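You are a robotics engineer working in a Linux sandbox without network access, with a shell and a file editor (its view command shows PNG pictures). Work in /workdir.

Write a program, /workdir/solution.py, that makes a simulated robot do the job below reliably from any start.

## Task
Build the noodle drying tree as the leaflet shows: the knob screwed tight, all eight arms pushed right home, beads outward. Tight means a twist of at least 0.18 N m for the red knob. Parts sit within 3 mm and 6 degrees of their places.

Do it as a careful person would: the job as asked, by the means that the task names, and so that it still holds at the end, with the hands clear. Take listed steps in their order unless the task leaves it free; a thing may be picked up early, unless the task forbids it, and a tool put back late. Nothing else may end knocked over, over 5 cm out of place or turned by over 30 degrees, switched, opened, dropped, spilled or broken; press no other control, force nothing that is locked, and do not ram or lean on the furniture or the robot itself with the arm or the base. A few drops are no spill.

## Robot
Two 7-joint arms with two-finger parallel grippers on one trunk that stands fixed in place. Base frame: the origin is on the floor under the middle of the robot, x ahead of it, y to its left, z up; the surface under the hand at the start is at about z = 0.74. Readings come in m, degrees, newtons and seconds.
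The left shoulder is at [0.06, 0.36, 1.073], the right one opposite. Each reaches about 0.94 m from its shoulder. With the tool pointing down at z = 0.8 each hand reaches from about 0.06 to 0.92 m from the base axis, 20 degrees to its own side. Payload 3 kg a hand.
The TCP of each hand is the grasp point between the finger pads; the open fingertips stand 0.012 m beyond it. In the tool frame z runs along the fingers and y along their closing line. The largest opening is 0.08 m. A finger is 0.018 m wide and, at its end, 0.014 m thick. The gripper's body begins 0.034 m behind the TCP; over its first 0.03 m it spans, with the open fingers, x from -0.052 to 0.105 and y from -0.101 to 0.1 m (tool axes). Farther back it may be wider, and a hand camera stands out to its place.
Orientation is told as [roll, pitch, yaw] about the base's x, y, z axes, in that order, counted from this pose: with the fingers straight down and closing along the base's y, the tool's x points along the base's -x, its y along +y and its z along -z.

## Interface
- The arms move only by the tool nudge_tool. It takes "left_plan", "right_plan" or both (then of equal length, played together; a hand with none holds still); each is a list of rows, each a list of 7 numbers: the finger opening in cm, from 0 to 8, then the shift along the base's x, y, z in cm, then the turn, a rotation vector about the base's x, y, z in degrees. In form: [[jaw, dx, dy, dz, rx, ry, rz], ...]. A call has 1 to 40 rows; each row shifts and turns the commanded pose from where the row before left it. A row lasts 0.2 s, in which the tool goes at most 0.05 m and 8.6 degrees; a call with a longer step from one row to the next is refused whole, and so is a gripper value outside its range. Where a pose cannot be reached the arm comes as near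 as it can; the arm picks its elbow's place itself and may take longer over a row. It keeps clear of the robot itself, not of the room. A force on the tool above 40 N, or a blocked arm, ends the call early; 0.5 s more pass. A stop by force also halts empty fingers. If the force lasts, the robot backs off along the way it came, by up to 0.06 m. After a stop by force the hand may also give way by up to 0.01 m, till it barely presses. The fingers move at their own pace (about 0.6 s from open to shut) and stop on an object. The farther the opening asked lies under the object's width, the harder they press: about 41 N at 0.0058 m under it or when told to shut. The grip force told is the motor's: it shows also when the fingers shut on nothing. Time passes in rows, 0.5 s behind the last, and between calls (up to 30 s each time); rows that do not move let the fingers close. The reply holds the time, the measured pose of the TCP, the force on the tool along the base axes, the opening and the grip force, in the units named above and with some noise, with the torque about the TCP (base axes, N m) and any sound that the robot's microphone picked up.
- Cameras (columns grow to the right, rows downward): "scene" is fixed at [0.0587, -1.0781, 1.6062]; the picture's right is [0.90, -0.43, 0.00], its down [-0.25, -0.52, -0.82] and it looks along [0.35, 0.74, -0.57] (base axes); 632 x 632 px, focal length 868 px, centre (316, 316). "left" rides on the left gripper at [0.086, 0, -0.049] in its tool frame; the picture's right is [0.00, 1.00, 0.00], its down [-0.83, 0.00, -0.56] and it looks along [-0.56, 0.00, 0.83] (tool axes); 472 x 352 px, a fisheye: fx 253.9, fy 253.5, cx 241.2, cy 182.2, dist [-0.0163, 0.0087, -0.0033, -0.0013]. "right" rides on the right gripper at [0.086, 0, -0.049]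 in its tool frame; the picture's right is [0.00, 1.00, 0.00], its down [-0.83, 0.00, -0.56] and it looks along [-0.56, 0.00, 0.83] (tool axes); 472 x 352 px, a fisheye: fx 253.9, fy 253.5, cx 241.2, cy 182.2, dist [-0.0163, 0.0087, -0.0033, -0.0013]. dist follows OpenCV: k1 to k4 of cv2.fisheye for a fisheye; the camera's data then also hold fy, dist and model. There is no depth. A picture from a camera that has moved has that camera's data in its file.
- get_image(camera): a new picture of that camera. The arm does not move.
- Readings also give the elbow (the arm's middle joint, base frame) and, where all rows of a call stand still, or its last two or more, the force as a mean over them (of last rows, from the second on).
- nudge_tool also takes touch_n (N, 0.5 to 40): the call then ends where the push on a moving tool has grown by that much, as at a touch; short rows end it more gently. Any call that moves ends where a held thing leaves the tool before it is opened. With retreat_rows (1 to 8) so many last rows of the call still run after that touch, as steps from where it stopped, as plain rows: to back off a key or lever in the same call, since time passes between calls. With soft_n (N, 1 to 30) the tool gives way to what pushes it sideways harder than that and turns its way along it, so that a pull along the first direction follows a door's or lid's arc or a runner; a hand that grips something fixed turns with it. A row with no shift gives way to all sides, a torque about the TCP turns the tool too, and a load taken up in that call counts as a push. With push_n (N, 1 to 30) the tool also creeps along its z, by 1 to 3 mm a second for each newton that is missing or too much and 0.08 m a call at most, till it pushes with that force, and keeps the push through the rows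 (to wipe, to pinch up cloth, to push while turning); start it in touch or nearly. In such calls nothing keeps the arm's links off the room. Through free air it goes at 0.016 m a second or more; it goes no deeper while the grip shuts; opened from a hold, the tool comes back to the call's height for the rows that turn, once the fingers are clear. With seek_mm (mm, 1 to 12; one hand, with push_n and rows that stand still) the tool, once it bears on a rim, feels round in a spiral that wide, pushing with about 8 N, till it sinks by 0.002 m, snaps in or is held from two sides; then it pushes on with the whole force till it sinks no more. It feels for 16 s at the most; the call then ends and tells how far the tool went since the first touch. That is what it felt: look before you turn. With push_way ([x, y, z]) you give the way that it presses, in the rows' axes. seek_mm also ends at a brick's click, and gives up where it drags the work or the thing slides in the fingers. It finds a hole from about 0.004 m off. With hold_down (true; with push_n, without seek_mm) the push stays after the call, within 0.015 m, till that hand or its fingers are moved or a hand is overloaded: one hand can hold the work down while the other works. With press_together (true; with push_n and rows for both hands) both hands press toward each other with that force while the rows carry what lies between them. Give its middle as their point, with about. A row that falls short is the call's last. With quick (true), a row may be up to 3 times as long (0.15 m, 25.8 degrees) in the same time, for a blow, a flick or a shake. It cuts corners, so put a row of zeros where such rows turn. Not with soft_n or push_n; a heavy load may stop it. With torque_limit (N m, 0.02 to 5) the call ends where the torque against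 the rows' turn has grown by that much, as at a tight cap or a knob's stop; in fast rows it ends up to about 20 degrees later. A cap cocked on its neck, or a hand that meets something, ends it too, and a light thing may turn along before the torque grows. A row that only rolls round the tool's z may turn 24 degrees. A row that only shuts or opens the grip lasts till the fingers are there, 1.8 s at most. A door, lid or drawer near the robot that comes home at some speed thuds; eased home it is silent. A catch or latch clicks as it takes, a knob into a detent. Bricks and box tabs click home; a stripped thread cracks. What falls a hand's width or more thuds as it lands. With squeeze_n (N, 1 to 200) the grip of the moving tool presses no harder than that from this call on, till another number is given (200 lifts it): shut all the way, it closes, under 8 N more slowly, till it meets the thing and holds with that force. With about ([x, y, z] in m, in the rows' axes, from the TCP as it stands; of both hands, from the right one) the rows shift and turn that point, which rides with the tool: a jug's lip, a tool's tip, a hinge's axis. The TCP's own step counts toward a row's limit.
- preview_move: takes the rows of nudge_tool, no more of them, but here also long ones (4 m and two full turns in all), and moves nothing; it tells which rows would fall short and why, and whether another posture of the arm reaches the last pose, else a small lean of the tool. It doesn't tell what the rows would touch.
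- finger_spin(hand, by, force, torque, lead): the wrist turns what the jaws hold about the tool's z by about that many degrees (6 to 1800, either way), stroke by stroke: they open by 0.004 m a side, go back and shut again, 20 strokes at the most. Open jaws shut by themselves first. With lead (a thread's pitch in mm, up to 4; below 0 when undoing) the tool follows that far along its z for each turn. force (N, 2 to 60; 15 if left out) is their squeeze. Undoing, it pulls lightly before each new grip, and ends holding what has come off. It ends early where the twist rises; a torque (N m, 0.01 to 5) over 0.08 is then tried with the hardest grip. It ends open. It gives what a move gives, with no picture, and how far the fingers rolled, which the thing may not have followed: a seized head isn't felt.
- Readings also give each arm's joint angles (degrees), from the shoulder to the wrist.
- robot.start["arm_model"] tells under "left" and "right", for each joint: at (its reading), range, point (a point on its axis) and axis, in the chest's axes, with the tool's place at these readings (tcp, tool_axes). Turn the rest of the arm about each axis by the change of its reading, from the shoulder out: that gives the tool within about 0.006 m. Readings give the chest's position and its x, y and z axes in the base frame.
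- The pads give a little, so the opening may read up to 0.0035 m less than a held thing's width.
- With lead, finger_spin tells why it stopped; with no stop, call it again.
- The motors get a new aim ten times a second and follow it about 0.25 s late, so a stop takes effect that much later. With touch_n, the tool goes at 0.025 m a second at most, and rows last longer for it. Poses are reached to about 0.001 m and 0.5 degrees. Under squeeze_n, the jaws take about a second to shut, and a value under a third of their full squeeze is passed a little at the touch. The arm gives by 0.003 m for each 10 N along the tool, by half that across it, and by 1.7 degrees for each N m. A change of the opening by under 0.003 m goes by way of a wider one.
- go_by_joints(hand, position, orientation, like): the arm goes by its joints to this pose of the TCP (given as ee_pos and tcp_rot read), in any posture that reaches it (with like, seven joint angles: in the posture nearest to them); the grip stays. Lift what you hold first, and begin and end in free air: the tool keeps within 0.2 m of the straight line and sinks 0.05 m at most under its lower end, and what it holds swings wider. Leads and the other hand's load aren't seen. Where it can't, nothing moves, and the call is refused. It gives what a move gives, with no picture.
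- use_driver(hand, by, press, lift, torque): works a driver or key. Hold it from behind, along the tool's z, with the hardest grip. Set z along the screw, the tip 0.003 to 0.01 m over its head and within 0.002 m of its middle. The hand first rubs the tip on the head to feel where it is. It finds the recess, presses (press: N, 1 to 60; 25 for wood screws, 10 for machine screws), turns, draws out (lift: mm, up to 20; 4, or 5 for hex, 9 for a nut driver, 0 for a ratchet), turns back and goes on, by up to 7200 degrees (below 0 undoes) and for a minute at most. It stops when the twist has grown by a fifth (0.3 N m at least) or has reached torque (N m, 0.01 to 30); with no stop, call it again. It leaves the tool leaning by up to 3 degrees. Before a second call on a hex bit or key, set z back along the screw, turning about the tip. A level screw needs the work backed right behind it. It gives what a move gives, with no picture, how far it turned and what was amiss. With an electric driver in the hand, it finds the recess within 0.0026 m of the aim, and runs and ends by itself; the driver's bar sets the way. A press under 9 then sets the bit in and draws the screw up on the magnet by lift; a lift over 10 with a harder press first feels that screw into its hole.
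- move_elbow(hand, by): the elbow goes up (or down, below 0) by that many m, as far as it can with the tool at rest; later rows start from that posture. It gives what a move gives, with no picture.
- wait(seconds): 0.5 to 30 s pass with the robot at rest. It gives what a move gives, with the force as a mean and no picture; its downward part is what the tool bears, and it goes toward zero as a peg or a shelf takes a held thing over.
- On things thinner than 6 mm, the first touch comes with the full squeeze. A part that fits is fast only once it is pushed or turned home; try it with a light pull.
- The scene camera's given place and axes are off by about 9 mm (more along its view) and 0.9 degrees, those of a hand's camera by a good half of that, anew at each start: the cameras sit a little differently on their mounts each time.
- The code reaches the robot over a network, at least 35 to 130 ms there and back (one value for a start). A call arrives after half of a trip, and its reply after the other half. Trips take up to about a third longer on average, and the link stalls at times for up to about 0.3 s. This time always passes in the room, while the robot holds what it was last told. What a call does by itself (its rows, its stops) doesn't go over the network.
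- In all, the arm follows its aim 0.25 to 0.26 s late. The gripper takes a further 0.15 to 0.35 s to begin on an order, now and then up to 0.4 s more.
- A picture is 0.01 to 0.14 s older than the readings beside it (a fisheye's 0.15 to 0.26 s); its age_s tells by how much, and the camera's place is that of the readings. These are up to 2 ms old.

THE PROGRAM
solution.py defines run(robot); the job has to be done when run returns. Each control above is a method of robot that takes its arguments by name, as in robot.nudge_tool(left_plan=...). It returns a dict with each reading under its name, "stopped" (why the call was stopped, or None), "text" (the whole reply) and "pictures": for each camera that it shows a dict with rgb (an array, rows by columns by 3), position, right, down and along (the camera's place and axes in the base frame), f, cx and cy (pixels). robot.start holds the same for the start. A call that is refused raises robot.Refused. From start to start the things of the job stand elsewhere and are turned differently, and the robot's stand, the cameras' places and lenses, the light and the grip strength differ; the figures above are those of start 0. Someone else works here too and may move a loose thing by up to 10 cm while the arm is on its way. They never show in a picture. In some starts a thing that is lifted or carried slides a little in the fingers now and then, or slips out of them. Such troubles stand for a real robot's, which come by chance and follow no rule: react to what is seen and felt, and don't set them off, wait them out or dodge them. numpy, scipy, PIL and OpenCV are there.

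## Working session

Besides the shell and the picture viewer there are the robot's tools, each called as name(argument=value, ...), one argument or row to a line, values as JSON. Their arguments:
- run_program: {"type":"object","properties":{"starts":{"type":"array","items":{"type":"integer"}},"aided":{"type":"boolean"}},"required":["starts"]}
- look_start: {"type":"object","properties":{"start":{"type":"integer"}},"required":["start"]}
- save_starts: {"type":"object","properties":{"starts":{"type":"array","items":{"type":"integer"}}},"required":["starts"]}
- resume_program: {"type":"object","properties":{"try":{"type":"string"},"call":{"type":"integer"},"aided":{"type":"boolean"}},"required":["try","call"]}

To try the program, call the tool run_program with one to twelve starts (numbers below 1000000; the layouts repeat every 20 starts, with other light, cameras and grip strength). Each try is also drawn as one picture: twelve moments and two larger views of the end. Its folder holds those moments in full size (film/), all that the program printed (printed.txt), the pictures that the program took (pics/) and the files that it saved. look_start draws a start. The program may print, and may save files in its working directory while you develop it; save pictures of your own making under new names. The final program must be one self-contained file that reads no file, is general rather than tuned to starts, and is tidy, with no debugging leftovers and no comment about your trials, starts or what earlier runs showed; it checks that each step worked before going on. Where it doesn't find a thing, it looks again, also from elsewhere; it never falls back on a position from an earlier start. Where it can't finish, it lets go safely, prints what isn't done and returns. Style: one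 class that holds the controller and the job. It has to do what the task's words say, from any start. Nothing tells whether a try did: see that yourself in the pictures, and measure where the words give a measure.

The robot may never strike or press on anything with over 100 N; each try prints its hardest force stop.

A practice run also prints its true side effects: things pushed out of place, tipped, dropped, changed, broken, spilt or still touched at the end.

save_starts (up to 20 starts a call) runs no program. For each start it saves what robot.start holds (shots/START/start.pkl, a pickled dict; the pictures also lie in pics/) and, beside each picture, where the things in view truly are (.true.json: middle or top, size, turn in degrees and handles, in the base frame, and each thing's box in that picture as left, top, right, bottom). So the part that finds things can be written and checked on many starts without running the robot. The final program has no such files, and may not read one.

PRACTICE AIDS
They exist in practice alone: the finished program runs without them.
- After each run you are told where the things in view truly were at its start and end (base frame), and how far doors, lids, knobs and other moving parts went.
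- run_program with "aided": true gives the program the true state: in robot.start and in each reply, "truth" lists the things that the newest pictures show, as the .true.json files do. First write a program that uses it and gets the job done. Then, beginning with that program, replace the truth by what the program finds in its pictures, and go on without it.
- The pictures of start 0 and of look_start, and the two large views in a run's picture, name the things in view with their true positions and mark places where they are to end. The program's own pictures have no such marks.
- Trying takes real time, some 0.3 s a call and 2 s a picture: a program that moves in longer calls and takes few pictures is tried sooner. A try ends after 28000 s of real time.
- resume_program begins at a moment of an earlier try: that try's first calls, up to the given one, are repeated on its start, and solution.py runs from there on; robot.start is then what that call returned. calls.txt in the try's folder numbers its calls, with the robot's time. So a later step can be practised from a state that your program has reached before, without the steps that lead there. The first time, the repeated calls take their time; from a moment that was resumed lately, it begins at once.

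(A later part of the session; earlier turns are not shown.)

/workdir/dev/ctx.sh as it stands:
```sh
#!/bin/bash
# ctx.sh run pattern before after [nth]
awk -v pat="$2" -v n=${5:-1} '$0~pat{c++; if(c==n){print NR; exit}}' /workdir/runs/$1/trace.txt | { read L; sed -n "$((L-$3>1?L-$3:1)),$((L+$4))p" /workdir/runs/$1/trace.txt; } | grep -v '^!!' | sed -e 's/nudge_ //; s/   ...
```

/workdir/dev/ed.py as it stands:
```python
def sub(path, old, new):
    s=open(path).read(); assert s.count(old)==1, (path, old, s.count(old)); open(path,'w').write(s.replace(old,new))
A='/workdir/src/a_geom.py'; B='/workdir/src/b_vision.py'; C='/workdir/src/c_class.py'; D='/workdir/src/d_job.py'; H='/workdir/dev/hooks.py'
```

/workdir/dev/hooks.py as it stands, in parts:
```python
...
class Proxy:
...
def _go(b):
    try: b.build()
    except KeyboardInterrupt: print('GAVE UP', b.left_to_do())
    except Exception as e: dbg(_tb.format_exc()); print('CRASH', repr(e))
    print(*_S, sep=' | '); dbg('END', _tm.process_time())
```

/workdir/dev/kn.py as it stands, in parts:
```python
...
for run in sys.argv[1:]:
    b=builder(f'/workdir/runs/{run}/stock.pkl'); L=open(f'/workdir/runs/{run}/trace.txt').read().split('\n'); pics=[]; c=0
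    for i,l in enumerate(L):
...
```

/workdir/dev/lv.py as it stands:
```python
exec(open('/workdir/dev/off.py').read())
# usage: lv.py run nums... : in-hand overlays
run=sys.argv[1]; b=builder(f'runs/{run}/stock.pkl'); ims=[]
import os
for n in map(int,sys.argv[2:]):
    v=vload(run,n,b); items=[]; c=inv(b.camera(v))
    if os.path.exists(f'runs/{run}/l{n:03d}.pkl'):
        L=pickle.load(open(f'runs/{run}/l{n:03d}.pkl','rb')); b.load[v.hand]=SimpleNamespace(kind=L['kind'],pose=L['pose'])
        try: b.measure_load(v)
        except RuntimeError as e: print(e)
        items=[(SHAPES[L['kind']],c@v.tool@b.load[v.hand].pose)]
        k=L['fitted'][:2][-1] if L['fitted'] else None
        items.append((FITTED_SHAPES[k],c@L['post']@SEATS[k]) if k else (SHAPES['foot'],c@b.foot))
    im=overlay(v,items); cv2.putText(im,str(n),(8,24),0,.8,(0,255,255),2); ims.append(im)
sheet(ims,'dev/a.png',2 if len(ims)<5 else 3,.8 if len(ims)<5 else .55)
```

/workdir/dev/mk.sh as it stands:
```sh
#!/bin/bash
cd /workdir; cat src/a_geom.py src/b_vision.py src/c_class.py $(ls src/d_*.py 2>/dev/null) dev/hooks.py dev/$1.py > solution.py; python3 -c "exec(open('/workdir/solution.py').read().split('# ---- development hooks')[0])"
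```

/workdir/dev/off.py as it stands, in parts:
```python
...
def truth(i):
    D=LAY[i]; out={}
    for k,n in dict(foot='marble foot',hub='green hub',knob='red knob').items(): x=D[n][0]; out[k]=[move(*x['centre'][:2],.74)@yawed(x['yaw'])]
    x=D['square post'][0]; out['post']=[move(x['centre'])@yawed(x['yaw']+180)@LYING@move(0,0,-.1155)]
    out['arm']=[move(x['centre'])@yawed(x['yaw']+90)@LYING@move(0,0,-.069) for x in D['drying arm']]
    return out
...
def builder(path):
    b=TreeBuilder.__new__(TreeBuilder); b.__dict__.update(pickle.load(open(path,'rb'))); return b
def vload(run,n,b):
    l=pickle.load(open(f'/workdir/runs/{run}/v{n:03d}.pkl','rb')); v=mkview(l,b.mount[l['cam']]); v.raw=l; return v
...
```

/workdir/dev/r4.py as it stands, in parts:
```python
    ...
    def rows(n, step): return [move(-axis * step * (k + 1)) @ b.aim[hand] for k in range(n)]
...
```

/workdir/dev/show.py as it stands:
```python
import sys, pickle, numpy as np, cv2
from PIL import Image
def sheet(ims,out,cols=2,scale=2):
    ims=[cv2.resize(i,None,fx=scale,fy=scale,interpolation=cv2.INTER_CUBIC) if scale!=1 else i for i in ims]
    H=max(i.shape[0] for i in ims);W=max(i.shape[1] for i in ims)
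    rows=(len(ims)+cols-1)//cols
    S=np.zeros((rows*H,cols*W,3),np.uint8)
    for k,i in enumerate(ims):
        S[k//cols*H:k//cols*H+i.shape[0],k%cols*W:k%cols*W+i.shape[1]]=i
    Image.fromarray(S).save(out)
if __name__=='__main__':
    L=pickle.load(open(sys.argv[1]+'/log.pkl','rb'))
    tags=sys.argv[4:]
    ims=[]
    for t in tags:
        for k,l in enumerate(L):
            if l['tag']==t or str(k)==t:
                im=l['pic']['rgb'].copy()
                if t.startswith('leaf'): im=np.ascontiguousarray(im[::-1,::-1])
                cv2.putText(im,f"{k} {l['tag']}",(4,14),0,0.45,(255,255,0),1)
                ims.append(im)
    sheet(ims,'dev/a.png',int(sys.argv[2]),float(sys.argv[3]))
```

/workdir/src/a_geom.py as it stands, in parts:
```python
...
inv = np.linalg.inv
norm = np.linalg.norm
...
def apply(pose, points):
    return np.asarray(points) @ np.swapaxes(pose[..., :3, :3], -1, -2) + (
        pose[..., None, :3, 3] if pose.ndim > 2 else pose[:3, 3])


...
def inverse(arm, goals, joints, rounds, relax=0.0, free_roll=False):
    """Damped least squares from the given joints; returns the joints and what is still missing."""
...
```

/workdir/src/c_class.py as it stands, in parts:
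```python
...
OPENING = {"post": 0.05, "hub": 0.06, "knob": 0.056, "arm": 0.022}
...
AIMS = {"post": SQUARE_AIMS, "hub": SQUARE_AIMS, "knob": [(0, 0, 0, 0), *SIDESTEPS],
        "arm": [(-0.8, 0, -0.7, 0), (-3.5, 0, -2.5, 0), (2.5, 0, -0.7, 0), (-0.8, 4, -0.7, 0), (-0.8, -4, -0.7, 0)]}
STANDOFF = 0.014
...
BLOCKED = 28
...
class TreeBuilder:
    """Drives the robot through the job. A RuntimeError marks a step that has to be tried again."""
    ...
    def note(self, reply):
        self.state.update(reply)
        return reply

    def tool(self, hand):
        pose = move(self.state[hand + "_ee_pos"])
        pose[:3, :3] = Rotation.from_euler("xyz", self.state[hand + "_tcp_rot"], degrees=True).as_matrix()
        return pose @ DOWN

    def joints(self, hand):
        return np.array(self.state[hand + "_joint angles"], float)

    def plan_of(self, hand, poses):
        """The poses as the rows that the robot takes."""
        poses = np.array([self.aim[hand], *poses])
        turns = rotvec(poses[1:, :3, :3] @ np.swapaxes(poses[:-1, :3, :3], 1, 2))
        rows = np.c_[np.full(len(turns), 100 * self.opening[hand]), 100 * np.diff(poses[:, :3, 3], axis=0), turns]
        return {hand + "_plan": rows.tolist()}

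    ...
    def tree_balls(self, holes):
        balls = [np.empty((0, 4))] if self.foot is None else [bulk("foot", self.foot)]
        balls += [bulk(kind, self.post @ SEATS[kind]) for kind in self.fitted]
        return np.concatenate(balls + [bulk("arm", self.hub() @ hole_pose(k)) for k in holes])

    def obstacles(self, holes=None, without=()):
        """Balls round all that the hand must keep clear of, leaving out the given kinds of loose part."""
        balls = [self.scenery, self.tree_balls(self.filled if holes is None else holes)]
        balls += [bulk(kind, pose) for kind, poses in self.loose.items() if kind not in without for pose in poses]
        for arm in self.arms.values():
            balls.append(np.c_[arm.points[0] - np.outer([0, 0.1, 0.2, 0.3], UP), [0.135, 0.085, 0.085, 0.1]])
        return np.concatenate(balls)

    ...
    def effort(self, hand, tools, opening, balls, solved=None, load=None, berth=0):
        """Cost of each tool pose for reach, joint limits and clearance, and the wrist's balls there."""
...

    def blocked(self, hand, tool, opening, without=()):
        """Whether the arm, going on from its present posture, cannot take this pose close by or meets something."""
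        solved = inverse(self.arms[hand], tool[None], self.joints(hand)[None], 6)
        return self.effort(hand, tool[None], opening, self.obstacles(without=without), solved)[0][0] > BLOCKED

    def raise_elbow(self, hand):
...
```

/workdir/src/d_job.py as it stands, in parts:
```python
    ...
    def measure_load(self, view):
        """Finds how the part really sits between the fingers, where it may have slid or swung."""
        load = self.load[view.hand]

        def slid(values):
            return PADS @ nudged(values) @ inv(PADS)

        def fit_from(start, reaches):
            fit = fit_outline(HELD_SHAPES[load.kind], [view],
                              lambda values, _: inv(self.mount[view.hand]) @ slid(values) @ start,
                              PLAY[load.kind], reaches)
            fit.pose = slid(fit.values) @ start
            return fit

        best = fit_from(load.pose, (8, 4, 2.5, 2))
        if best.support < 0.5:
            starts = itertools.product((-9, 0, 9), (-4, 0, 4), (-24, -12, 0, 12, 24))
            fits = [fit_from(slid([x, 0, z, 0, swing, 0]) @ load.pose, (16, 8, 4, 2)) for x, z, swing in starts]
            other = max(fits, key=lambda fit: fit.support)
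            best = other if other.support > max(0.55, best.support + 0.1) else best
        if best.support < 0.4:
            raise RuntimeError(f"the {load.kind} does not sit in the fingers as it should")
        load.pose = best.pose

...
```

View /workdir/dev/a.png

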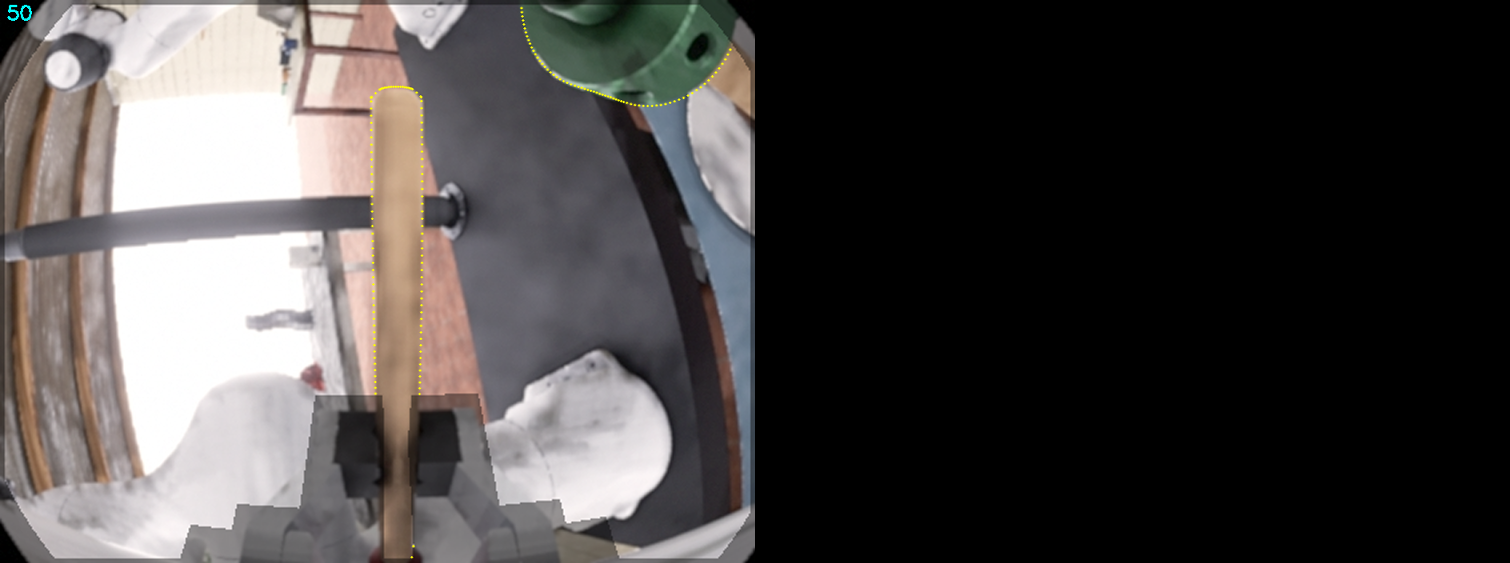

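```bash
cd /workdir; cat > /tmp/e.py <<'E'
import sys; sys.path.insert(0,'/workdir/dev')
from ed import *
sub(D,"        if best.support < 0.4:\n","        if best.support < 0.3:\n")
sub(C,'''        """Balls round all that the hand must keep clear of, leaving out the given kinds of loose part."""
        balls = [self.scenery, self.tree_balls(self.filled if holes is None else holes)]
''','''        """Balls round all that the hand must keep clear of, leaving out the scenery or given kinds of loose part."""
        balls = [self.tree_balls(self.filled if holes is None else holes)] + [self.scenery] * ("scenery" not in without)
''')
sub(C,'''    def blocked(self, hand, tool, opening, without=()):
        """Whether the arm, going on from its present posture, cannot take this pose close by or meets something."""
        solved = inverse(self.arms[hand], tool[None], self.joints(hand)[None], 6)
        return self.effort(hand, tool[None], opening, self.obstacles(without=without), solved)[0][0] > BLOCKED
''','''    def blocked(self, hand, tool, opening):
        """Whether the arm, going on from its present posture, cannot take this pose close by or meets a part.
        The scenery is mapped too large for so fine a test; the last stretch is felt."""
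        solved = inverse(self.arms[hand], tool[None], self.joints(hand)[None], 6)
        return self.effort(hand, tool[None], opening, self.obstacles(without=["scenery"]), solved)[0][0] > BLOCKED
''')
E
python3 /tmp/e.py; W=150 dev/ctx.sh 033_start26 "SETBACK" 90 0 3 | awk '/^plan_arm/{n++} n>=1' | awk '/^plan_arm/{buf=""} {buf=buf $0 "\n"} END{printf "%s", buf}' | head -60
```

```text
plan_arm left hole 7 rod 0 grip [-3. 2.5 87. ]z[ 0.74 -0.62 0.24]x140.0 roll 40 cost 6.3 
 #466 t876 r n17 p[ 359.1 -498.3 1138.6] F[0.1, -0.2, 0.1] w0.0218 
 #468 t883 l n31 p[ 527.5 -214.6 825.2] F[0.0, 0.3, 0.3] w0.0218 
 #470 picture 82 left arm [-30.03 -1.98 56.85] tilt 90 TH [738. 11.] -128.0 4:0.2/4 3:-0.5/3 6:0.2/2 5:0.7/3
refine arm sup 0.96 sh[0.99 0.81] sc 0.20 d[-0.16 -0.38 -0. 0. -0. -0.04] [ 443.2 -224.4 762.5]z[0.99 0.14 0. ]x98.0 
 #471 t887 l n8 p[ 529.3 -213.6 795.2] F[-0.3, -0.2, 0.0] w0.0218 {'tn': 6} 
 #472 t888 l n2 p[ 530. -212.7 794.1] F[0.5, 0.1, -0.7] w0.0218 
 #473 t890 l n9 p[ 528.5 -213.5 766.1] F[-1.0, -0.7, -0.5] w0.0218 {'tn': 3} 
 #474 t892 l n4 p[ 528.6 -213.5 766.1] F[0.3, 0.5, -0.2] w0.0091 
 #475 t894 l n7 p[ 528.7 -212.6 805.9] F[-0.3, 0.1, -0.8] w0.0091 
 #477 t899 l n21 p[ 705. 107. 1085.7] F[-0.4, -0.7, -0.1] w0.0091 
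 #479 picture 83 left arm [-17.58 0.39 -0.9 ] tilt 99 TH [738. 11.] -128.0 4:0.2/4 3:-0.5/3 6:0.2/2 5:0.7/3
see_fitted hub True sup 0.77 sh[0.77] sc 0.34 d[ 0. -0. -0.02 0.03 -0.09 0. ] hub [738.2 10.5 949.7]z[-0.01 -0.02 1. ]x51.7 
 #481 t902 l n8 p[ 874.3 28.5 1041.4] F[0.6, -0.1, 0.0] w0.0091 
 #484 picture 84 left arm [-16.81 -0.66 -0.85] tilt 89 TH [738. 11.] -128.0 4:0.2/4 3:-0.5/3 6:0.2/2 5:0.7/3
measure_load arm n1 first sup 0.65 sh[0.61 0.67] sc 0.64 change [ 0.57 0.23 -2.08][-0.03 0.03 0.11]
 #485 t907 l n9 p[ 874.8 27.2 1005.8] F[-0.2, 0.2, -0.3] w0.009 {'tn': 5} 
 #487 picture 85 left arm [-17.52 0.1 -0.8 ] tilt 87 TH [738. 11.] -128.0 4:0.2/4 3:-0.5/3 6:0.2/2 5:0.7/3
measure_load arm n1 first sup 0.71 sh[0.91 0.6 ] sc 0.36 change [-0.38 -0.08 -0.14][-0.01 0.01 0.02]
 #488 t911 l n9 p[875.9 27.3 965.7] F[0.5, 0.4, -0.5] w0.009 {'tn': 5} 
 #489 t912 l n3 p[868.4 25.8 967.2] F[-0.2, 0.6, -0.1] w0.009 {'tn': 6} 
shortfall 30.8 
 #490 t914 l n40 p[858.2 25.8 966.6] F[-0.4, -0.2, -0.5] w0.009 {'tn': 3} row 10: touch 
shortfall 20.7 
 #491 t918 l n12 p[855.9 25.2 966.9] F[2.2, 0.2, -0.4] w0.009 {'push_n': 3.5, 'push_way': [-0.9932106631773675, -0.11575708185798897, -0.0115272091373
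shortfall 18.4 
 #492 t920 l n12 p[855.5 25.2 967. ] F[2.6, 0.5, -0.3] w0.009 {'push_n': 3.5, 'push_way': [-0.9932106631773675, -0.11575708185798897, -0.0115272091373
shortfall 18.0 
shortfall 18.0 
 #493 t922 l n6 p[867.8 26.9 966.8] F[0.0, -0.4, 0.1] w0.009 
 #494 t923 l n3 p[867.7 26.3 971.1] F[-0.3, 0.0, 0.1] w0.009 {'tn': 6} 
 #495 t924 l n2 p[868. 26.5 972. ] F[0.6, 0.0, -1.1] w0.009 
shortfall 30.7 
 #496 t927 l n40 p[857.9 24.4 973.2] F[1.3, 0.8, -0.1] w0.009 {'tn': 3} row 11: touch 
shortfall 20.4 
 #497 t930 l n12 p[855.1 24.7 973.4] F[4.1, 1.1, 1.4] w0.009 {'push_n': 3.5, 'push_way': [-0.9932106631773675, -0.11575708185798897, -0.01152720913738
shortfall 17.7 
 #498 t933 l n12 p[855. 24.6 973.3] F[2.5, 0.9, 0.5] w0.009 {'push_n': 3.5, 'push_way': [-0.9932106631773675, -0.11575708185798897, -0.011527209137383
shortfall 17.6 
shortfall 17.6 
 #499 t935 l n6 p[867.6 25.1 972.6] F[0.2, -0.3, 0.1] w0.009 
 #500 t936 l n3 p[868.3 26. 963. ] F[0.0, 0.9, -0.1] w0.009 {'tn': 6} 
 #501 t937 l n2 p[868.3 26.1 963. ] F[0.2, 0.0, 0.2] w0.009 
shortfall 30.7 
 #502 t940 l n40 p[859. 24.8 963.2] F[1.1, -0.1, -0.5] w0.009 {'tn': 3} row 10: touch 
shortfall 21.3 
 #503 t942 l n12 p[855.5 25. 963.4] F[2.7, 0.6, -0.4] w0.009 {'push_n': 3.5, 'push_way': [-0.9932106631773675, -0.11575708185798897, -0.01152720913738
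shortfall 17.9 
 #504 t946 l n12 p[855.1 24.7 963.5] F[3.1, -0.2, 0.3] w0.009 {'push_n': 3.5, 'push_way': [-0.9932106631773675, -0.11575708185798897, -0.0115272091373
shortfall 17.5 
shortfall 17.5 
 #505 t947 l n6 p[868.1 26.4 963.4] F[0.4, -0.7, -0.2] w0.009 
 #506 t948 l n3 p[867.9 31.7 966.8] F[0.4, 0.4, -0.4] w0.009 {'tn': 6} 
 #507 t950 l n2 p[867.9 29.9 966.9] F[0.4, 0.7, 0.2] w0.009 
shortfall 30.8 
 #508 t952 l n40 p[857.6 28.7 966.5] F[1.9, 0.5, 0.1] w0.009 {'tn': 3} row 10: touch 
shortfall 20.4 
 #509 t955 l n12 p[855.9 28.5 966.5] F[3.2, 0.1, 0.2] w0.009 {'push_n': 3.5, 'push_way': [-0.9932106631773675, -0.11575708185798897, -0.01152720913738
shortfall 18.7 
 #510 t958 l n12 p[855.7 28.3 966.2] F[3.0, 0.7, -0.1] w0.009 {'push_n': 3.5, 'push_way': [-0.9932106631773675, -0.11575708185798897, -0.0115272091373
```

```bash
cd /workdir; cat > /tmp/a.py <<'E'
exec(open('/workdir/dev/off.py').read())
import os,re
# all in-hand arm pictures: model tip versus the truth
for run in ['033_start26','027_start6','027_start10','033_start24','030_start4']:
    b=builder(f'/workdir/runs/{run}/stock.pkl')
    for f in sorted(glob.glob(f'/workdir/runs/{run}/l*.pkl')):
        L=pickle.load(open(f,'rb')); n=int(f[-7:-4])
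        if L['kind']!='arm' or L['pose'][0,2]<0: continue
        v=vload(run,n,b); b.load[v.hand]=SimpleNamespace(kind='arm',pose=L['pose'])
        try: b.measure_load(v)
        except RuntimeError: pass
        t=min((t for t in v.raw['truth'] if t['name']=='drying arm'),key=lambda t:norm(np.array(t['centre'])-v.tool[:3,3]))
        def rep(p): p=v.tool@p; return f"err{apply(inv(p),t['centre'])*1000-[0,0,69]} tilt {np.degrees(np.arccos(p[2,2])):.1f}"
        print(run,n,'true tilt',t['tilt'],'before',rep(L['pose']),'after',rep(b.load[v.hand].pose), 'lean',np.round(np.degrees(L['post'][:2,2]),1))
E
python3 /tmp/a.py; python3 dev/lv.py 033_start26 84 85
```

```text
033_start26 84 true tilt 89 before err[0.15 0.74 0.62] tilt 89.4 after err[ 1.92 -0.49  0.57] tilt 89.3 lean [-0.6 -1. ]
033_start26 85 true tilt 87 before err[ 1.6  -1.22 -0.11] tilt 89.3 after err[ 1.57 -1.29  0.29] tilt 89.3 lean [-0.6 -1. ]
033_start26 100 true tilt 89 before err[-0.71 -0.    0.81] tilt 89.3 after err[-0.76  0.21  1.36] tilt 89.2 lean [-0.5 -1.1]
033_start26 101 true tilt 89 before err[-0.76  0.39  0.67] tilt 89.2 after err[-0.88  0.45  0.7 ] tilt 89.2 lean [-0.5 -1.1]
027_start6 71 true tilt 89 before err[-0.38  0.7   1.08] tilt 88.7 after err[-0.61  0.93  0.79] tilt 88.7 lean [-0.9 -1.1]
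027_start6 72 true tilt 89 before err[-1.12  1.07  0.41] tilt 88.7 after err[-0.91  0.94  0.37] tilt 88.7 lean [-0.9 -1.1]
027_start10 46 true tilt 90 before err[-0.56 -0.83  0.66] tilt 90.2 after err[-0.15 -0.03  0.52] tilt 90.3 lean [-0.  -0.1]
027_start10 47 true tilt 90 before err[-0.31  0.29  0.52] tilt 89.8 after err[0.06 0.62 0.59] tilt 89.8 lean [-0.  -0.1]
```

View /workdir/dev/a.png

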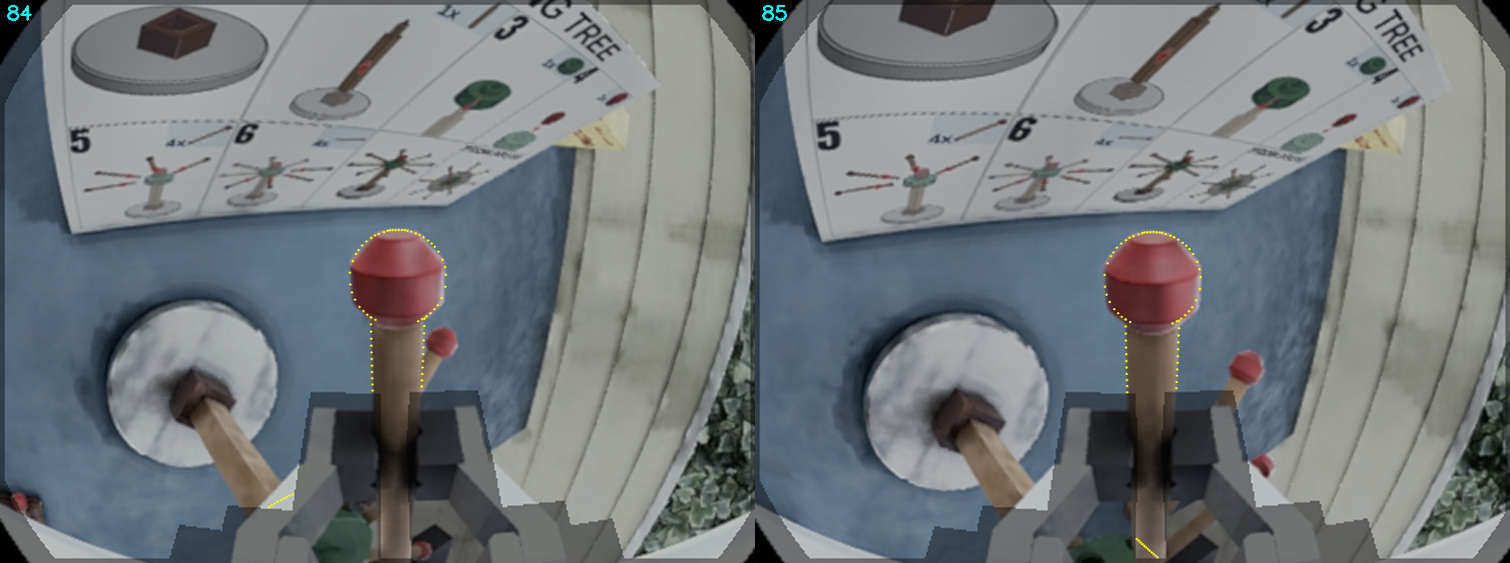

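```bash
cd /workdir; cat > /tmp/e.py <<'E'
import sys; sys.path.insert(0,'/workdir/dev')
from ed import *
sub(C,'''        "arm": [(-0.8, 0, -0.7, 0), (-3.5, 0, -2.5, 0), (2.5, 0, -0.7, 0), (-0.8, 4, -0.7, 0), (-0.8, -4, -0.7, 0)]}''',
'''        "arm": [(-0.8, 0, -0.7, 0), (-3.5, 0, -2.5, 0), (2.5, 0, -0.7, 0), (-0.8, 4, -0.7, 0), (-0.8, -4, -0.7, 0),
                (-6, 2, 1, 0), (-6, -2, 1, 0), (-9.5, 0, 3, 0)]}''')
E
python3 /tmp/e.py; cat > dev/r8.py <<'E'
# whole job with drops made on purpose early in the carry, to practise the recovery
_fetch = TreeBuilder.fetch; _play = TreeBuilder.play; _cnt = Counter(); _due = [None]
_PLAN = {('post', 1): .12, ('hub', 1): .18, ('knob', 1): .16, ('knob', 2): .12, ('arm', 1): .12, ('arm', 4): .18, ('arm', 8): .14}
def _f(s, hand, kind, number, grip, roll=0):
    _due[0] = None; _fetch(s, hand, kind, number, grip, roll); _cnt[kind] += 1
    _due[0] = _PLAN.get((kind, _cnt[kind]))
def _pl(s, hand, poses, **o):
    if _due[0] and s.load[hand] and len(poses) > 6:
        z = np.array(poses)[:, 2, 3] - s.table; k = max(1, int(np.argmax(z > _due[0]))) if z.max() > _due[0] else len(z) // 4
        _due[0] = None; kind = s.load[hand].kind
        plan = s.plan_of(hand, poses[:k + 2]); rows = plan[hand + '_plan']
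        s.opening[hand] = OPENING[kind]
        for r in rows[max(0, k - 2):]: r[0] = 100 * OPENING[kind]
        s.note(s.robot.nudge_tool(**plan)); s.aim[hand] = poses[:k + 2][-1]
        s.load[hand], s.loose[kind] = None, []
        raise RuntimeError(f'test drop {kind}')
    return _play(s, hand, poses, **o)
TreeBuilder.fetch = _f; TreeBuilder.play = _pl
_LIMIT = 15
def run(robot):
    _go(TreeBuilder(Proxy(robot)))
E
dev/mk.sh r8
```

```text
(no output)
```

run_program(
  starts=[30,23,27,29,31,32],
  aided=true,
)

```text
start 30: the program ran to its end; ended at 1223 s after 866 calls; force stops 0; side effects: none; picture: runs/034_start30/film.png
truly, at the start (base frame, m): marble foot middle [0.755, -0.096, 0.767], turned -84.0 degrees; square post middle [0.817, 0.129, 0.752], turned 100.0 degrees; green hub middle [0.847, -0.302, 0.759], turned 76.0 degrees; drying arm middle [0.657, 0.311, 0.763], turned -91.0 degrees; drying arm middle [0.656, 0.271, 0.763], turned -91.0 degrees; drying arm middle [0.656, 0.233, 0.763], turned -91.0 degrees; drying arm middle [0.655, 0.195, 0.763], turned -91.0 degrees; drying arm middle [0.683, -0.298, 0.763], turned -81.0 degrees; drying arm middle [0.689, -0.338, 0.763], turned -81.0 degrees; drying arm middle [0.695, -0.375, 0.763], turned -81.0 degrees; drying arm middle [0.701, -0.411, 0.763], turned -81.0 degrees; red knob middle [0.682, -0.497, 0.757], turned -74.0 degrees; notched rest middle [0.662, 0.253, 0.751], turned -91.0 degrees; notched rest middle [0.698, -0.355, 0.751], turned -81.0 degrees
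truly, at the end (base frame, m): marble foot middle [0.755, -0.096, 0.767], turned -84.0 degrees; square post middle [0.755, -0.096, 0.88], turned -84.0 degrees; green hub middle [0.755, -0.096, 0.969], turned 7.0 degrees; drying arm middle [0.657, 0.311, 0.763], turned -91.0 degrees; drying arm middle [0.656, 0.271, 0.763], turned -91.0 degrees; drying arm middle [0.656, 0.233, 0.763], turned -91.0 degrees; drying arm middle [0.655, 0.195, 0.763], turned -91.0 degrees; drying arm middle [0.683, -0.294, 0.763], turned -82.0 degrees; drying arm middle [0.689, -0.334, 0.763], turned -82.0 degrees; drying arm middle [0.695, -0.371, 0.763], turned -82.0 degrees; drying arm middle [0.7, -0.408, 0.763], turned -83.0 degrees; red knob middle [0.646, -0.443, 0.756], turned 155.0 degrees
Not done: the knob is not on; the knob is not tight; 8 of the arms are not in
#146 test drop post | #241 test drop hub | #322 test drop knob | #371 test drop knob | #417 the fingers did not close on the knob | #463 the fingers did not close on the knob | #511 the fingers did not close on the knob | #559 the fingers did not close on the knob | #606 the fingers did not close on the knob | #655 the fingers did not close on the knob | #706 the fingers did not close on the knob | #759 the fingers did not close on the knob | #808 the fingers did not close on the knob | #855 the fingers did not close on the knob

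start 23: the program ran to its end; ended at 2191 s after 1326 calls; force stops 0; side effects: none; picture: runs/034_start23/film.png
truly, at the start (base frame, m): marble foot middle [0.577, 0.08, 0.767], turned -28.0 degrees; square post middle [0.568, 0.317, 0.752], turned 58.0 degrees; green hub middle [0.35, 0.123, 0.759], turned -80.0 degrees; drying arm middle [0.348, 0.35, 0.763], turned -103.0 degrees; drying arm middle [0.339, 0.311, 0.763], turned -103.0 degrees; drying arm middle [0.33, 0.274, 0.763], turned -103.0 degrees; drying arm middle [0.321, 0.237, 0.763], turned -103.0 degrees; drying arm middle [0.37, -0.13, 0.763], turned -84.0 degrees; drying arm middle [0.374, -0.17, 0.763], turned -84.0 degrees; drying arm middle [0.378, -0.208, 0.763], turned -84.0 degrees; drying arm middle [0.382, -0.244, 0.763], turned -84.0 degrees; red knob middle [0.506, -0.275, 0.757], turned 76.0 degrees; leaflet middle [0.862, 0.084, 0.873], turned -90.0 degrees; notched rest middle [0.382, -0.187, 0.751], turned -84.0 degrees; notched rest middle [0.341, 0.292, 0.751], turned -103.0 degrees
truly, at the end (base frame, m): marble foot middle [0.577, 0.08, 0.767], turned -28.0 degrees; square post middle [0.576, 0.08, 0.88], turned -118.0 degrees; green hub middle [0.577, 0.08, 0.969], turned -28.0 degrees; drying arm middle [0.6, 0.0, 0.961], turned -163.0 degrees; drying arm middle [0.327, 0.255, 0.766], turned 80.0 degrees; drying arm middle [0.365, 0.23, 0.763], turned -82.0 degrees; drying arm middle [0.538, 0.006, 0.961], turned 153.0 degrees; drying arm middle [0.651, 0.043, 0.961], turned -116.0 degrees; drying arm middle [0.656, 0.104, 0.961], turned -72.0 degrees; red knob middle [0.576, 0.08, 1.005], turned 41.0 degrees; notched rest middle [0.339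, 0.296, 0.751], turned -105.0 degrees; notched rest middle [0.382, -0.187, 0.751], turned -84.0 degrees
GAVE UP ['2 of the arms are not in', 'the tree is not checked']
#139 test drop post | #225 test drop hub | #304 test drop knob | #352 test drop knob | #445 test drop arm | #564 test drop arm | #632 the fingers did not close on the arm | #702 the fingers did not close on the arm | #803 the fingers did not close on the arm | #933 test drop arm | #990 the fingers did not close on the arm | #1056 the fingers did not close on the arm | #1115 the fingers did not close on the arm | #1180 the fingers did not close on the arm | #1236 the fingers did not close on the arm | #1326 the fingers did not close on the arm

start 27: the program ran to its end; ended at 1416 s after 1146 calls; force stops 0; side effects: noodle knob on the floor; picture: runs/034_start27/film.png
truly, at the start (base frame, m): marble foot middle [0.497, -0.107, 0.767], turned 158.0 degrees; square post middle [0.703, 0.23, 0.752], turned 113.0 degrees; green hub middle [0.683, -0.117, 0.759], turned 47.0 degrees; drying arm middle [0.477, 0.165, 0.763], turned -57.0 degrees; drying arm middle [0.498, 0.132, 0.763], turned -57.0 degrees; drying arm middle [0.519, 0.1, 0.763], turned -57.0 degrees; drying arm middle [0.539, 0.068, 0.763], turned -57.0 degrees; drying arm middle [0.628, -0.302, 0.763], turned -102.0 degrees; drying arm middle [0.619, -0.341, 0.763], turned -102.0 degrees; drying arm middle [0.611, -0.378, 0.763], turned -102.0 degrees; drying arm middle [0.603, -0.414, 0.763], turned -102.0 degrees; red knob middle [0.554, -0.486, 0.757], turned -57.0 degrees; notched rest middle [0.513, 0.12, 0.751], turned -57.0 degrees; notched rest middle [0.621, -0.36, 0.751], turned -102.0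 degrees
truly, at the end (base frame, m): marble foot middle [0.497, -0.107, 0.767], turned 158.0 degrees; square post middle [0.497, -0.108, 0.88], turned -113.0 degrees; green hub middle [0.497, -0.108, 0.969], turned -24.0 degrees; drying arm middle [0.477, 0.165, 0.763], turned -57.0 degrees; drying arm middle [0.498, 0.132, 0.763], turned -57.0 degrees; drying arm middle [0.519, 0.1, 0.763], turned -57.0 degrees; drying arm middle [0.539, 0.068, 0.763], turned -57.0 degrees; drying arm middle [0.628, -0.302, 0.763], turned -102.0 degrees; drying arm middle [0.619, -0.341, 0.763], turned -102.0 degrees; drying arm middle [0.612, -0.378, 0.763], turned -103.0 degrees; drying arm middle [0.6, -0.422, 0.764], turned -118.0 degrees; red knob middle [-0.186, 0.9, 0.016], turned -57.0 degrees
Not done: the knob is not on; the knob is not tight; 8 of the arms are not in; the tree is not checked
#141 test drop post | #234 test drop hub | #314 test drop knob | #363 test drop knob | #439 no knob is to be seen on the table | #516 no knob is to be seen on the table | #594 no knob is to be seen on the table | #671 no knob is to be seen on the table | #749 no knob is to be seen on the table | #828 no knob is to be seen on the table | #905 no knob is to be seen on the table | #983 no knob is to be seen on the table | #1062 no knob is to be seen on the table | #1144 no knob is to be seen on the table

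start 29: the program ran to its end; ended at 2073 s after 1226 calls; force stops 0; side effects: none; picture: runs/034_start29/film.png
truly, at the start (base frame, m): marble foot middle [0.58, 0.023, 0.767], turned 120.0 degrees; square post middle [0.648, 0.275, 0.752], turned 77.0 degrees; green hub middle [0.603, -0.257, 0.759], turned 60.0 degrees; drying arm middle [0.418, 0.335, 0.763], turned -82.0 degrees; drying arm middle [0.424, 0.296, 0.763], turned -82.0 degrees; drying arm middle [0.43, 0.258, 0.763], turned -82.0 degrees; drying arm middle [0.435, 0.22, 0.763], turned -82.0 degrees; drying arm middle [0.368, -0.157, 0.763], turned -71.0 degrees; drying arm middle [0.381, -0.194, 0.763], turned -71.0 degrees; drying arm middle [0.394, -0.23, 0.763], turned -71.0 degrees; drying arm middle [0.406, -0.264, 0.763], turned -71.0 degrees; red knob middle [0.579, -0.431, 0.757], turned 50.0 degrees; notched rest middle [0.433, 0.278, 0.751], turned -82.0 degrees; leaflet middle [0.821, -0.027, 0.873], turned -93.0 degrees; notched rest middle [0.393, -0.209, 0.751], turned -71.0 degrees
truly, at the end (base frame, m): marble foot middle [0.58, 0.023, 0.767], turned 120.0 degrees; square post middle [0.58, 0.023, 0.88], turned 30.0 degrees; green hub middle [0.58, 0.023, 0.969], turned 119.0 degrees; drying arm middle [0.651, 0.066, 0.961], turned -57.0 degrees; drying arm middle [0.507, -0.016, 0.961], turned 118.0 degrees; drying arm middle [0.557, -0.057, 0.961], turned -17.0 degrees; drying arm middle [0.604, 0.103, 0.961], turned -18.0 degrees; drying arm middle [0.66, 0.001, 0.961], turned -109.0 degrees; drying arm middle [0.5, 0.046, 0.961], turned 74.0 degrees; drying arm middle [0.539, 0.096, 0.961], turned 29.0 degrees; drying arm middle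 [0.621, -0.049, 0.961], turned -150.0 degrees; red knob middle [0.58, 0.023, 1.005], turned -8.0 degrees
The drying tree is built.
#136 test drop post | #221 test drop hub | #302 test drop knob | #349 test drop knob | #403 the knob does not sit in the fingers as it should | #461 the knob does not sit in the fingers as it should | #525 the knob does not sit in the fingers as it should | #590 the knob does not sit in the fingers as it should | #649 the knob slipped out of the fingers | #743 test drop arm | #858 test drop arm | #1023 test drop arm

start 31: the program ran to its end; ended at 668 s after 413 calls; force stops 0; side effects: noodle knob is still touched; picture: runs/034_start31/film.png
truly, at the start (base frame, m): marble foot middle [0.582, -0.014, 0.767], turned 51.0 degrees; square post middle [0.688, 0.29, 0.752], turned 99.0 degrees; green hub middle [0.673, -0.22, 0.759], turned -96.0 degrees; drying arm middle [0.474, 0.315, 0.763], turned -51.0 degrees; drying arm middle [0.499, 0.285, 0.763], turned -51.0 degrees; drying arm middle [0.523, 0.255, 0.763], turned -51.0 degrees; drying arm middle [0.548, 0.226, 0.763], turned -51.0 degrees; drying arm middle [0.462, -0.265, 0.763], turned -71.0 degrees; drying arm middle [0.475, -0.303, 0.763], turned -71.0 degrees; drying arm middle [0.487, -0.339, 0.763], turned -71.0 degrees; drying arm middle [0.499, -0.373, 0.763], turned -71.0 degrees; red knob middle [0.8, -0.42, 0.757], turned -67.0 degrees; notched rest middle [0.515, 0.274, 0.751], turned -51.0 degrees; notched rest middle [0.486, -0.318, 0.751], turned -71.0 degrees; leaflet middle [0.895, -0.093, 0.873], turned -86.0 degrees
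truly, at the end (base frame, m): marble foot middle [0.582, -0.014, 0.767], turned 51.0 degrees; square post middle [0.582, -0.014, 0.88], turned -129.0 degrees; green hub middle [0.582, -0.014, 0.969], turned -129.0 degrees; drying arm middle [0.474, 0.315, 0.763], turned -51.0 degrees; drying arm middle [0.499, 0.285, 0.763], turned -51.0 degrees; drying arm middle [0.523, 0.255, 0.763], turned -51.0 degrees; drying arm middle [0.548, 0.226, 0.763], turned -51.0 degrees; drying arm middle [0.462, -0.265, 0.763], turned -71.0 degrees; drying arm middle [0.475, -0.303, 0.763], turned -71.0 degrees; drying arm middle [0.487, -0.339, 0.763], turned -71.0 degrees; drying arm middle [0.499, -0.373, 0.763], turned -71.0 degrees; red knob middle [0.357, -0.5, 1.136], turned -31.0 degrees
GAVE UP ['the knob is not on', 'the knob is not tight', '8 of the arms are not in', 'the tree is not checked']
#137 test drop post | #223 test drop hub | #304 test drop knob | #351 test drop knob | #402 no free way for the right arm | #403 no free way for the right arm | #404 no free way for the right arm | #405 no free way for the right arm | #406 no free way for the right arm | #407 no free way for the right arm | #408 no free way for the right arm | #409 no free way for the right arm | #410 no free way for the right arm | #411 no free way for the right arm | #412 no free way for the right arm | #413 no free way for the right arm

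start 32: the program ran to its end; ended at 1499 s after 901 calls; force stops 0; side effects: none; picture: runs/034_start32/film.png
truly, at the start (base frame, m): marble foot middle [0.412, -0.074, 0.767], turned -130.0 degrees; square post middle [0.601, 0.083, 0.752], turned 102.0 degrees; green hub middle [0.647, -0.17, 0.759], turned -48.0 degrees; drying arm middle [0.404, 0.221, 0.763], turned -60.0 degrees; drying arm middle [0.424, 0.186, 0.763], turned -60.0 degrees; drying arm middle [0.443, 0.153, 0.763], turned -60.0 degrees; drying arm middle [0.462, 0.12, 0.763], turned -60.0 degrees; drying arm middle [0.353, -0.259, 0.763], turned -55.0 degrees; drying arm middle [0.375, -0.291, 0.763], turned -55.0 degrees; drying arm middle [0.397, -0.323, 0.763], turned -55.0 degrees; drying arm middle [0.418, -0.352, 0.763], turned -55.0 degrees; red knob middle [0.524, -0.525, 0.757], turned -143.0 degrees; notched rest middle [0.438, 0.173, 0.751], turned -60.0 degrees; notched rest middle [0.391, -0.303, 0.751], turned -55.0 degrees; leaflet middle [0.863, -0.091, 0.873], turned -91.0 degrees
truly, at the end (base frame, m): marble foot middle [0.412, -0.074, 0.767], turned -130.0 degrees; square post middle [0.412, -0.074, 0.88], turned 140.0 degrees; green hub middle [0.412, -0.074, 0.969], turned -130.0 degrees; drying arm middle [0.495, -0.067, 0.961], turned -86.0 degrees; drying arm middle [0.466, -0.01, 0.961], turned -40.0 degrees; drying arm middle [0.358, -0.137, 0.961], turned 138.0 degrees; drying arm middle [0.406, 0.009, 0.961], turned 4.0 degrees; drying arm middle [0.475, -0.129, 0.961], turned 60.0 degrees; drying arm middle [0.349, -0.019, 0.961], turned 48.0 degrees; drying arm middle [0.329, -0.08, 0.961], turned 93.0 degrees; drying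 arm middle [0.418, -0.157, 0.961], turned -176.0 degrees; red knob middle [0.412, -0.074, 1.005], turned 124.0 degrees; notched rest middle [0.39, -0.301, 0.751], turned -55.0 degrees
The drying tree is built.
#143 test drop post | #223 test drop hub | #303 test drop knob | #353 test drop knob | #458 test drop arm | #584 test drop arm | #738 test drop arm
```

```bash
cd /workdir; cat dev/final.sh; cat dev/mk.sh; dev/final.sh; wc -l solution.py src/*.py; ls runs | tail -30
```

```text
#!/bin/bash
cd /workdir; cat src/a_geom.py src/b_vision.py src/c_class.py src/d_job.py > solution.py
printf '\n\ndef run(robot):\n    TreeBuilder(robot).build()\n' >> solution.py
python3 -c "import solution" && rm -rf __pycache__ && wc -l solution.py
#!/bin/bash
cd /workdir; cat src/a_geom.py src/b_vision.py src/c_class.py $(ls src/d_*.py 2>/dev/null) dev/hooks.py dev/$1.py > solution.py; python3 -c "exec(open('/workdir/solution.py').read().split('# ---- development hooks')[0])"
1645 solution.py
  1645 solution.py
   243 src/a_geom.py
   364 src/b_vision.py
   541 src/c_class.py
   493 src/d_job.py
  3286 total
029_start14
029_start4
030_start15
030_start16
030_start17
030_start18
030_start19
030_start4
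031_start20
031_start21
031_start22
031_start25
032_start15
032_start16
032_start17
032_start18
032_start19
032_start4
033_start24
033_start26
033_start28
033_start30
033_start33
033_start45
034_start23
034_start27
034_start29
034_start30
034_start31
034_start32
```

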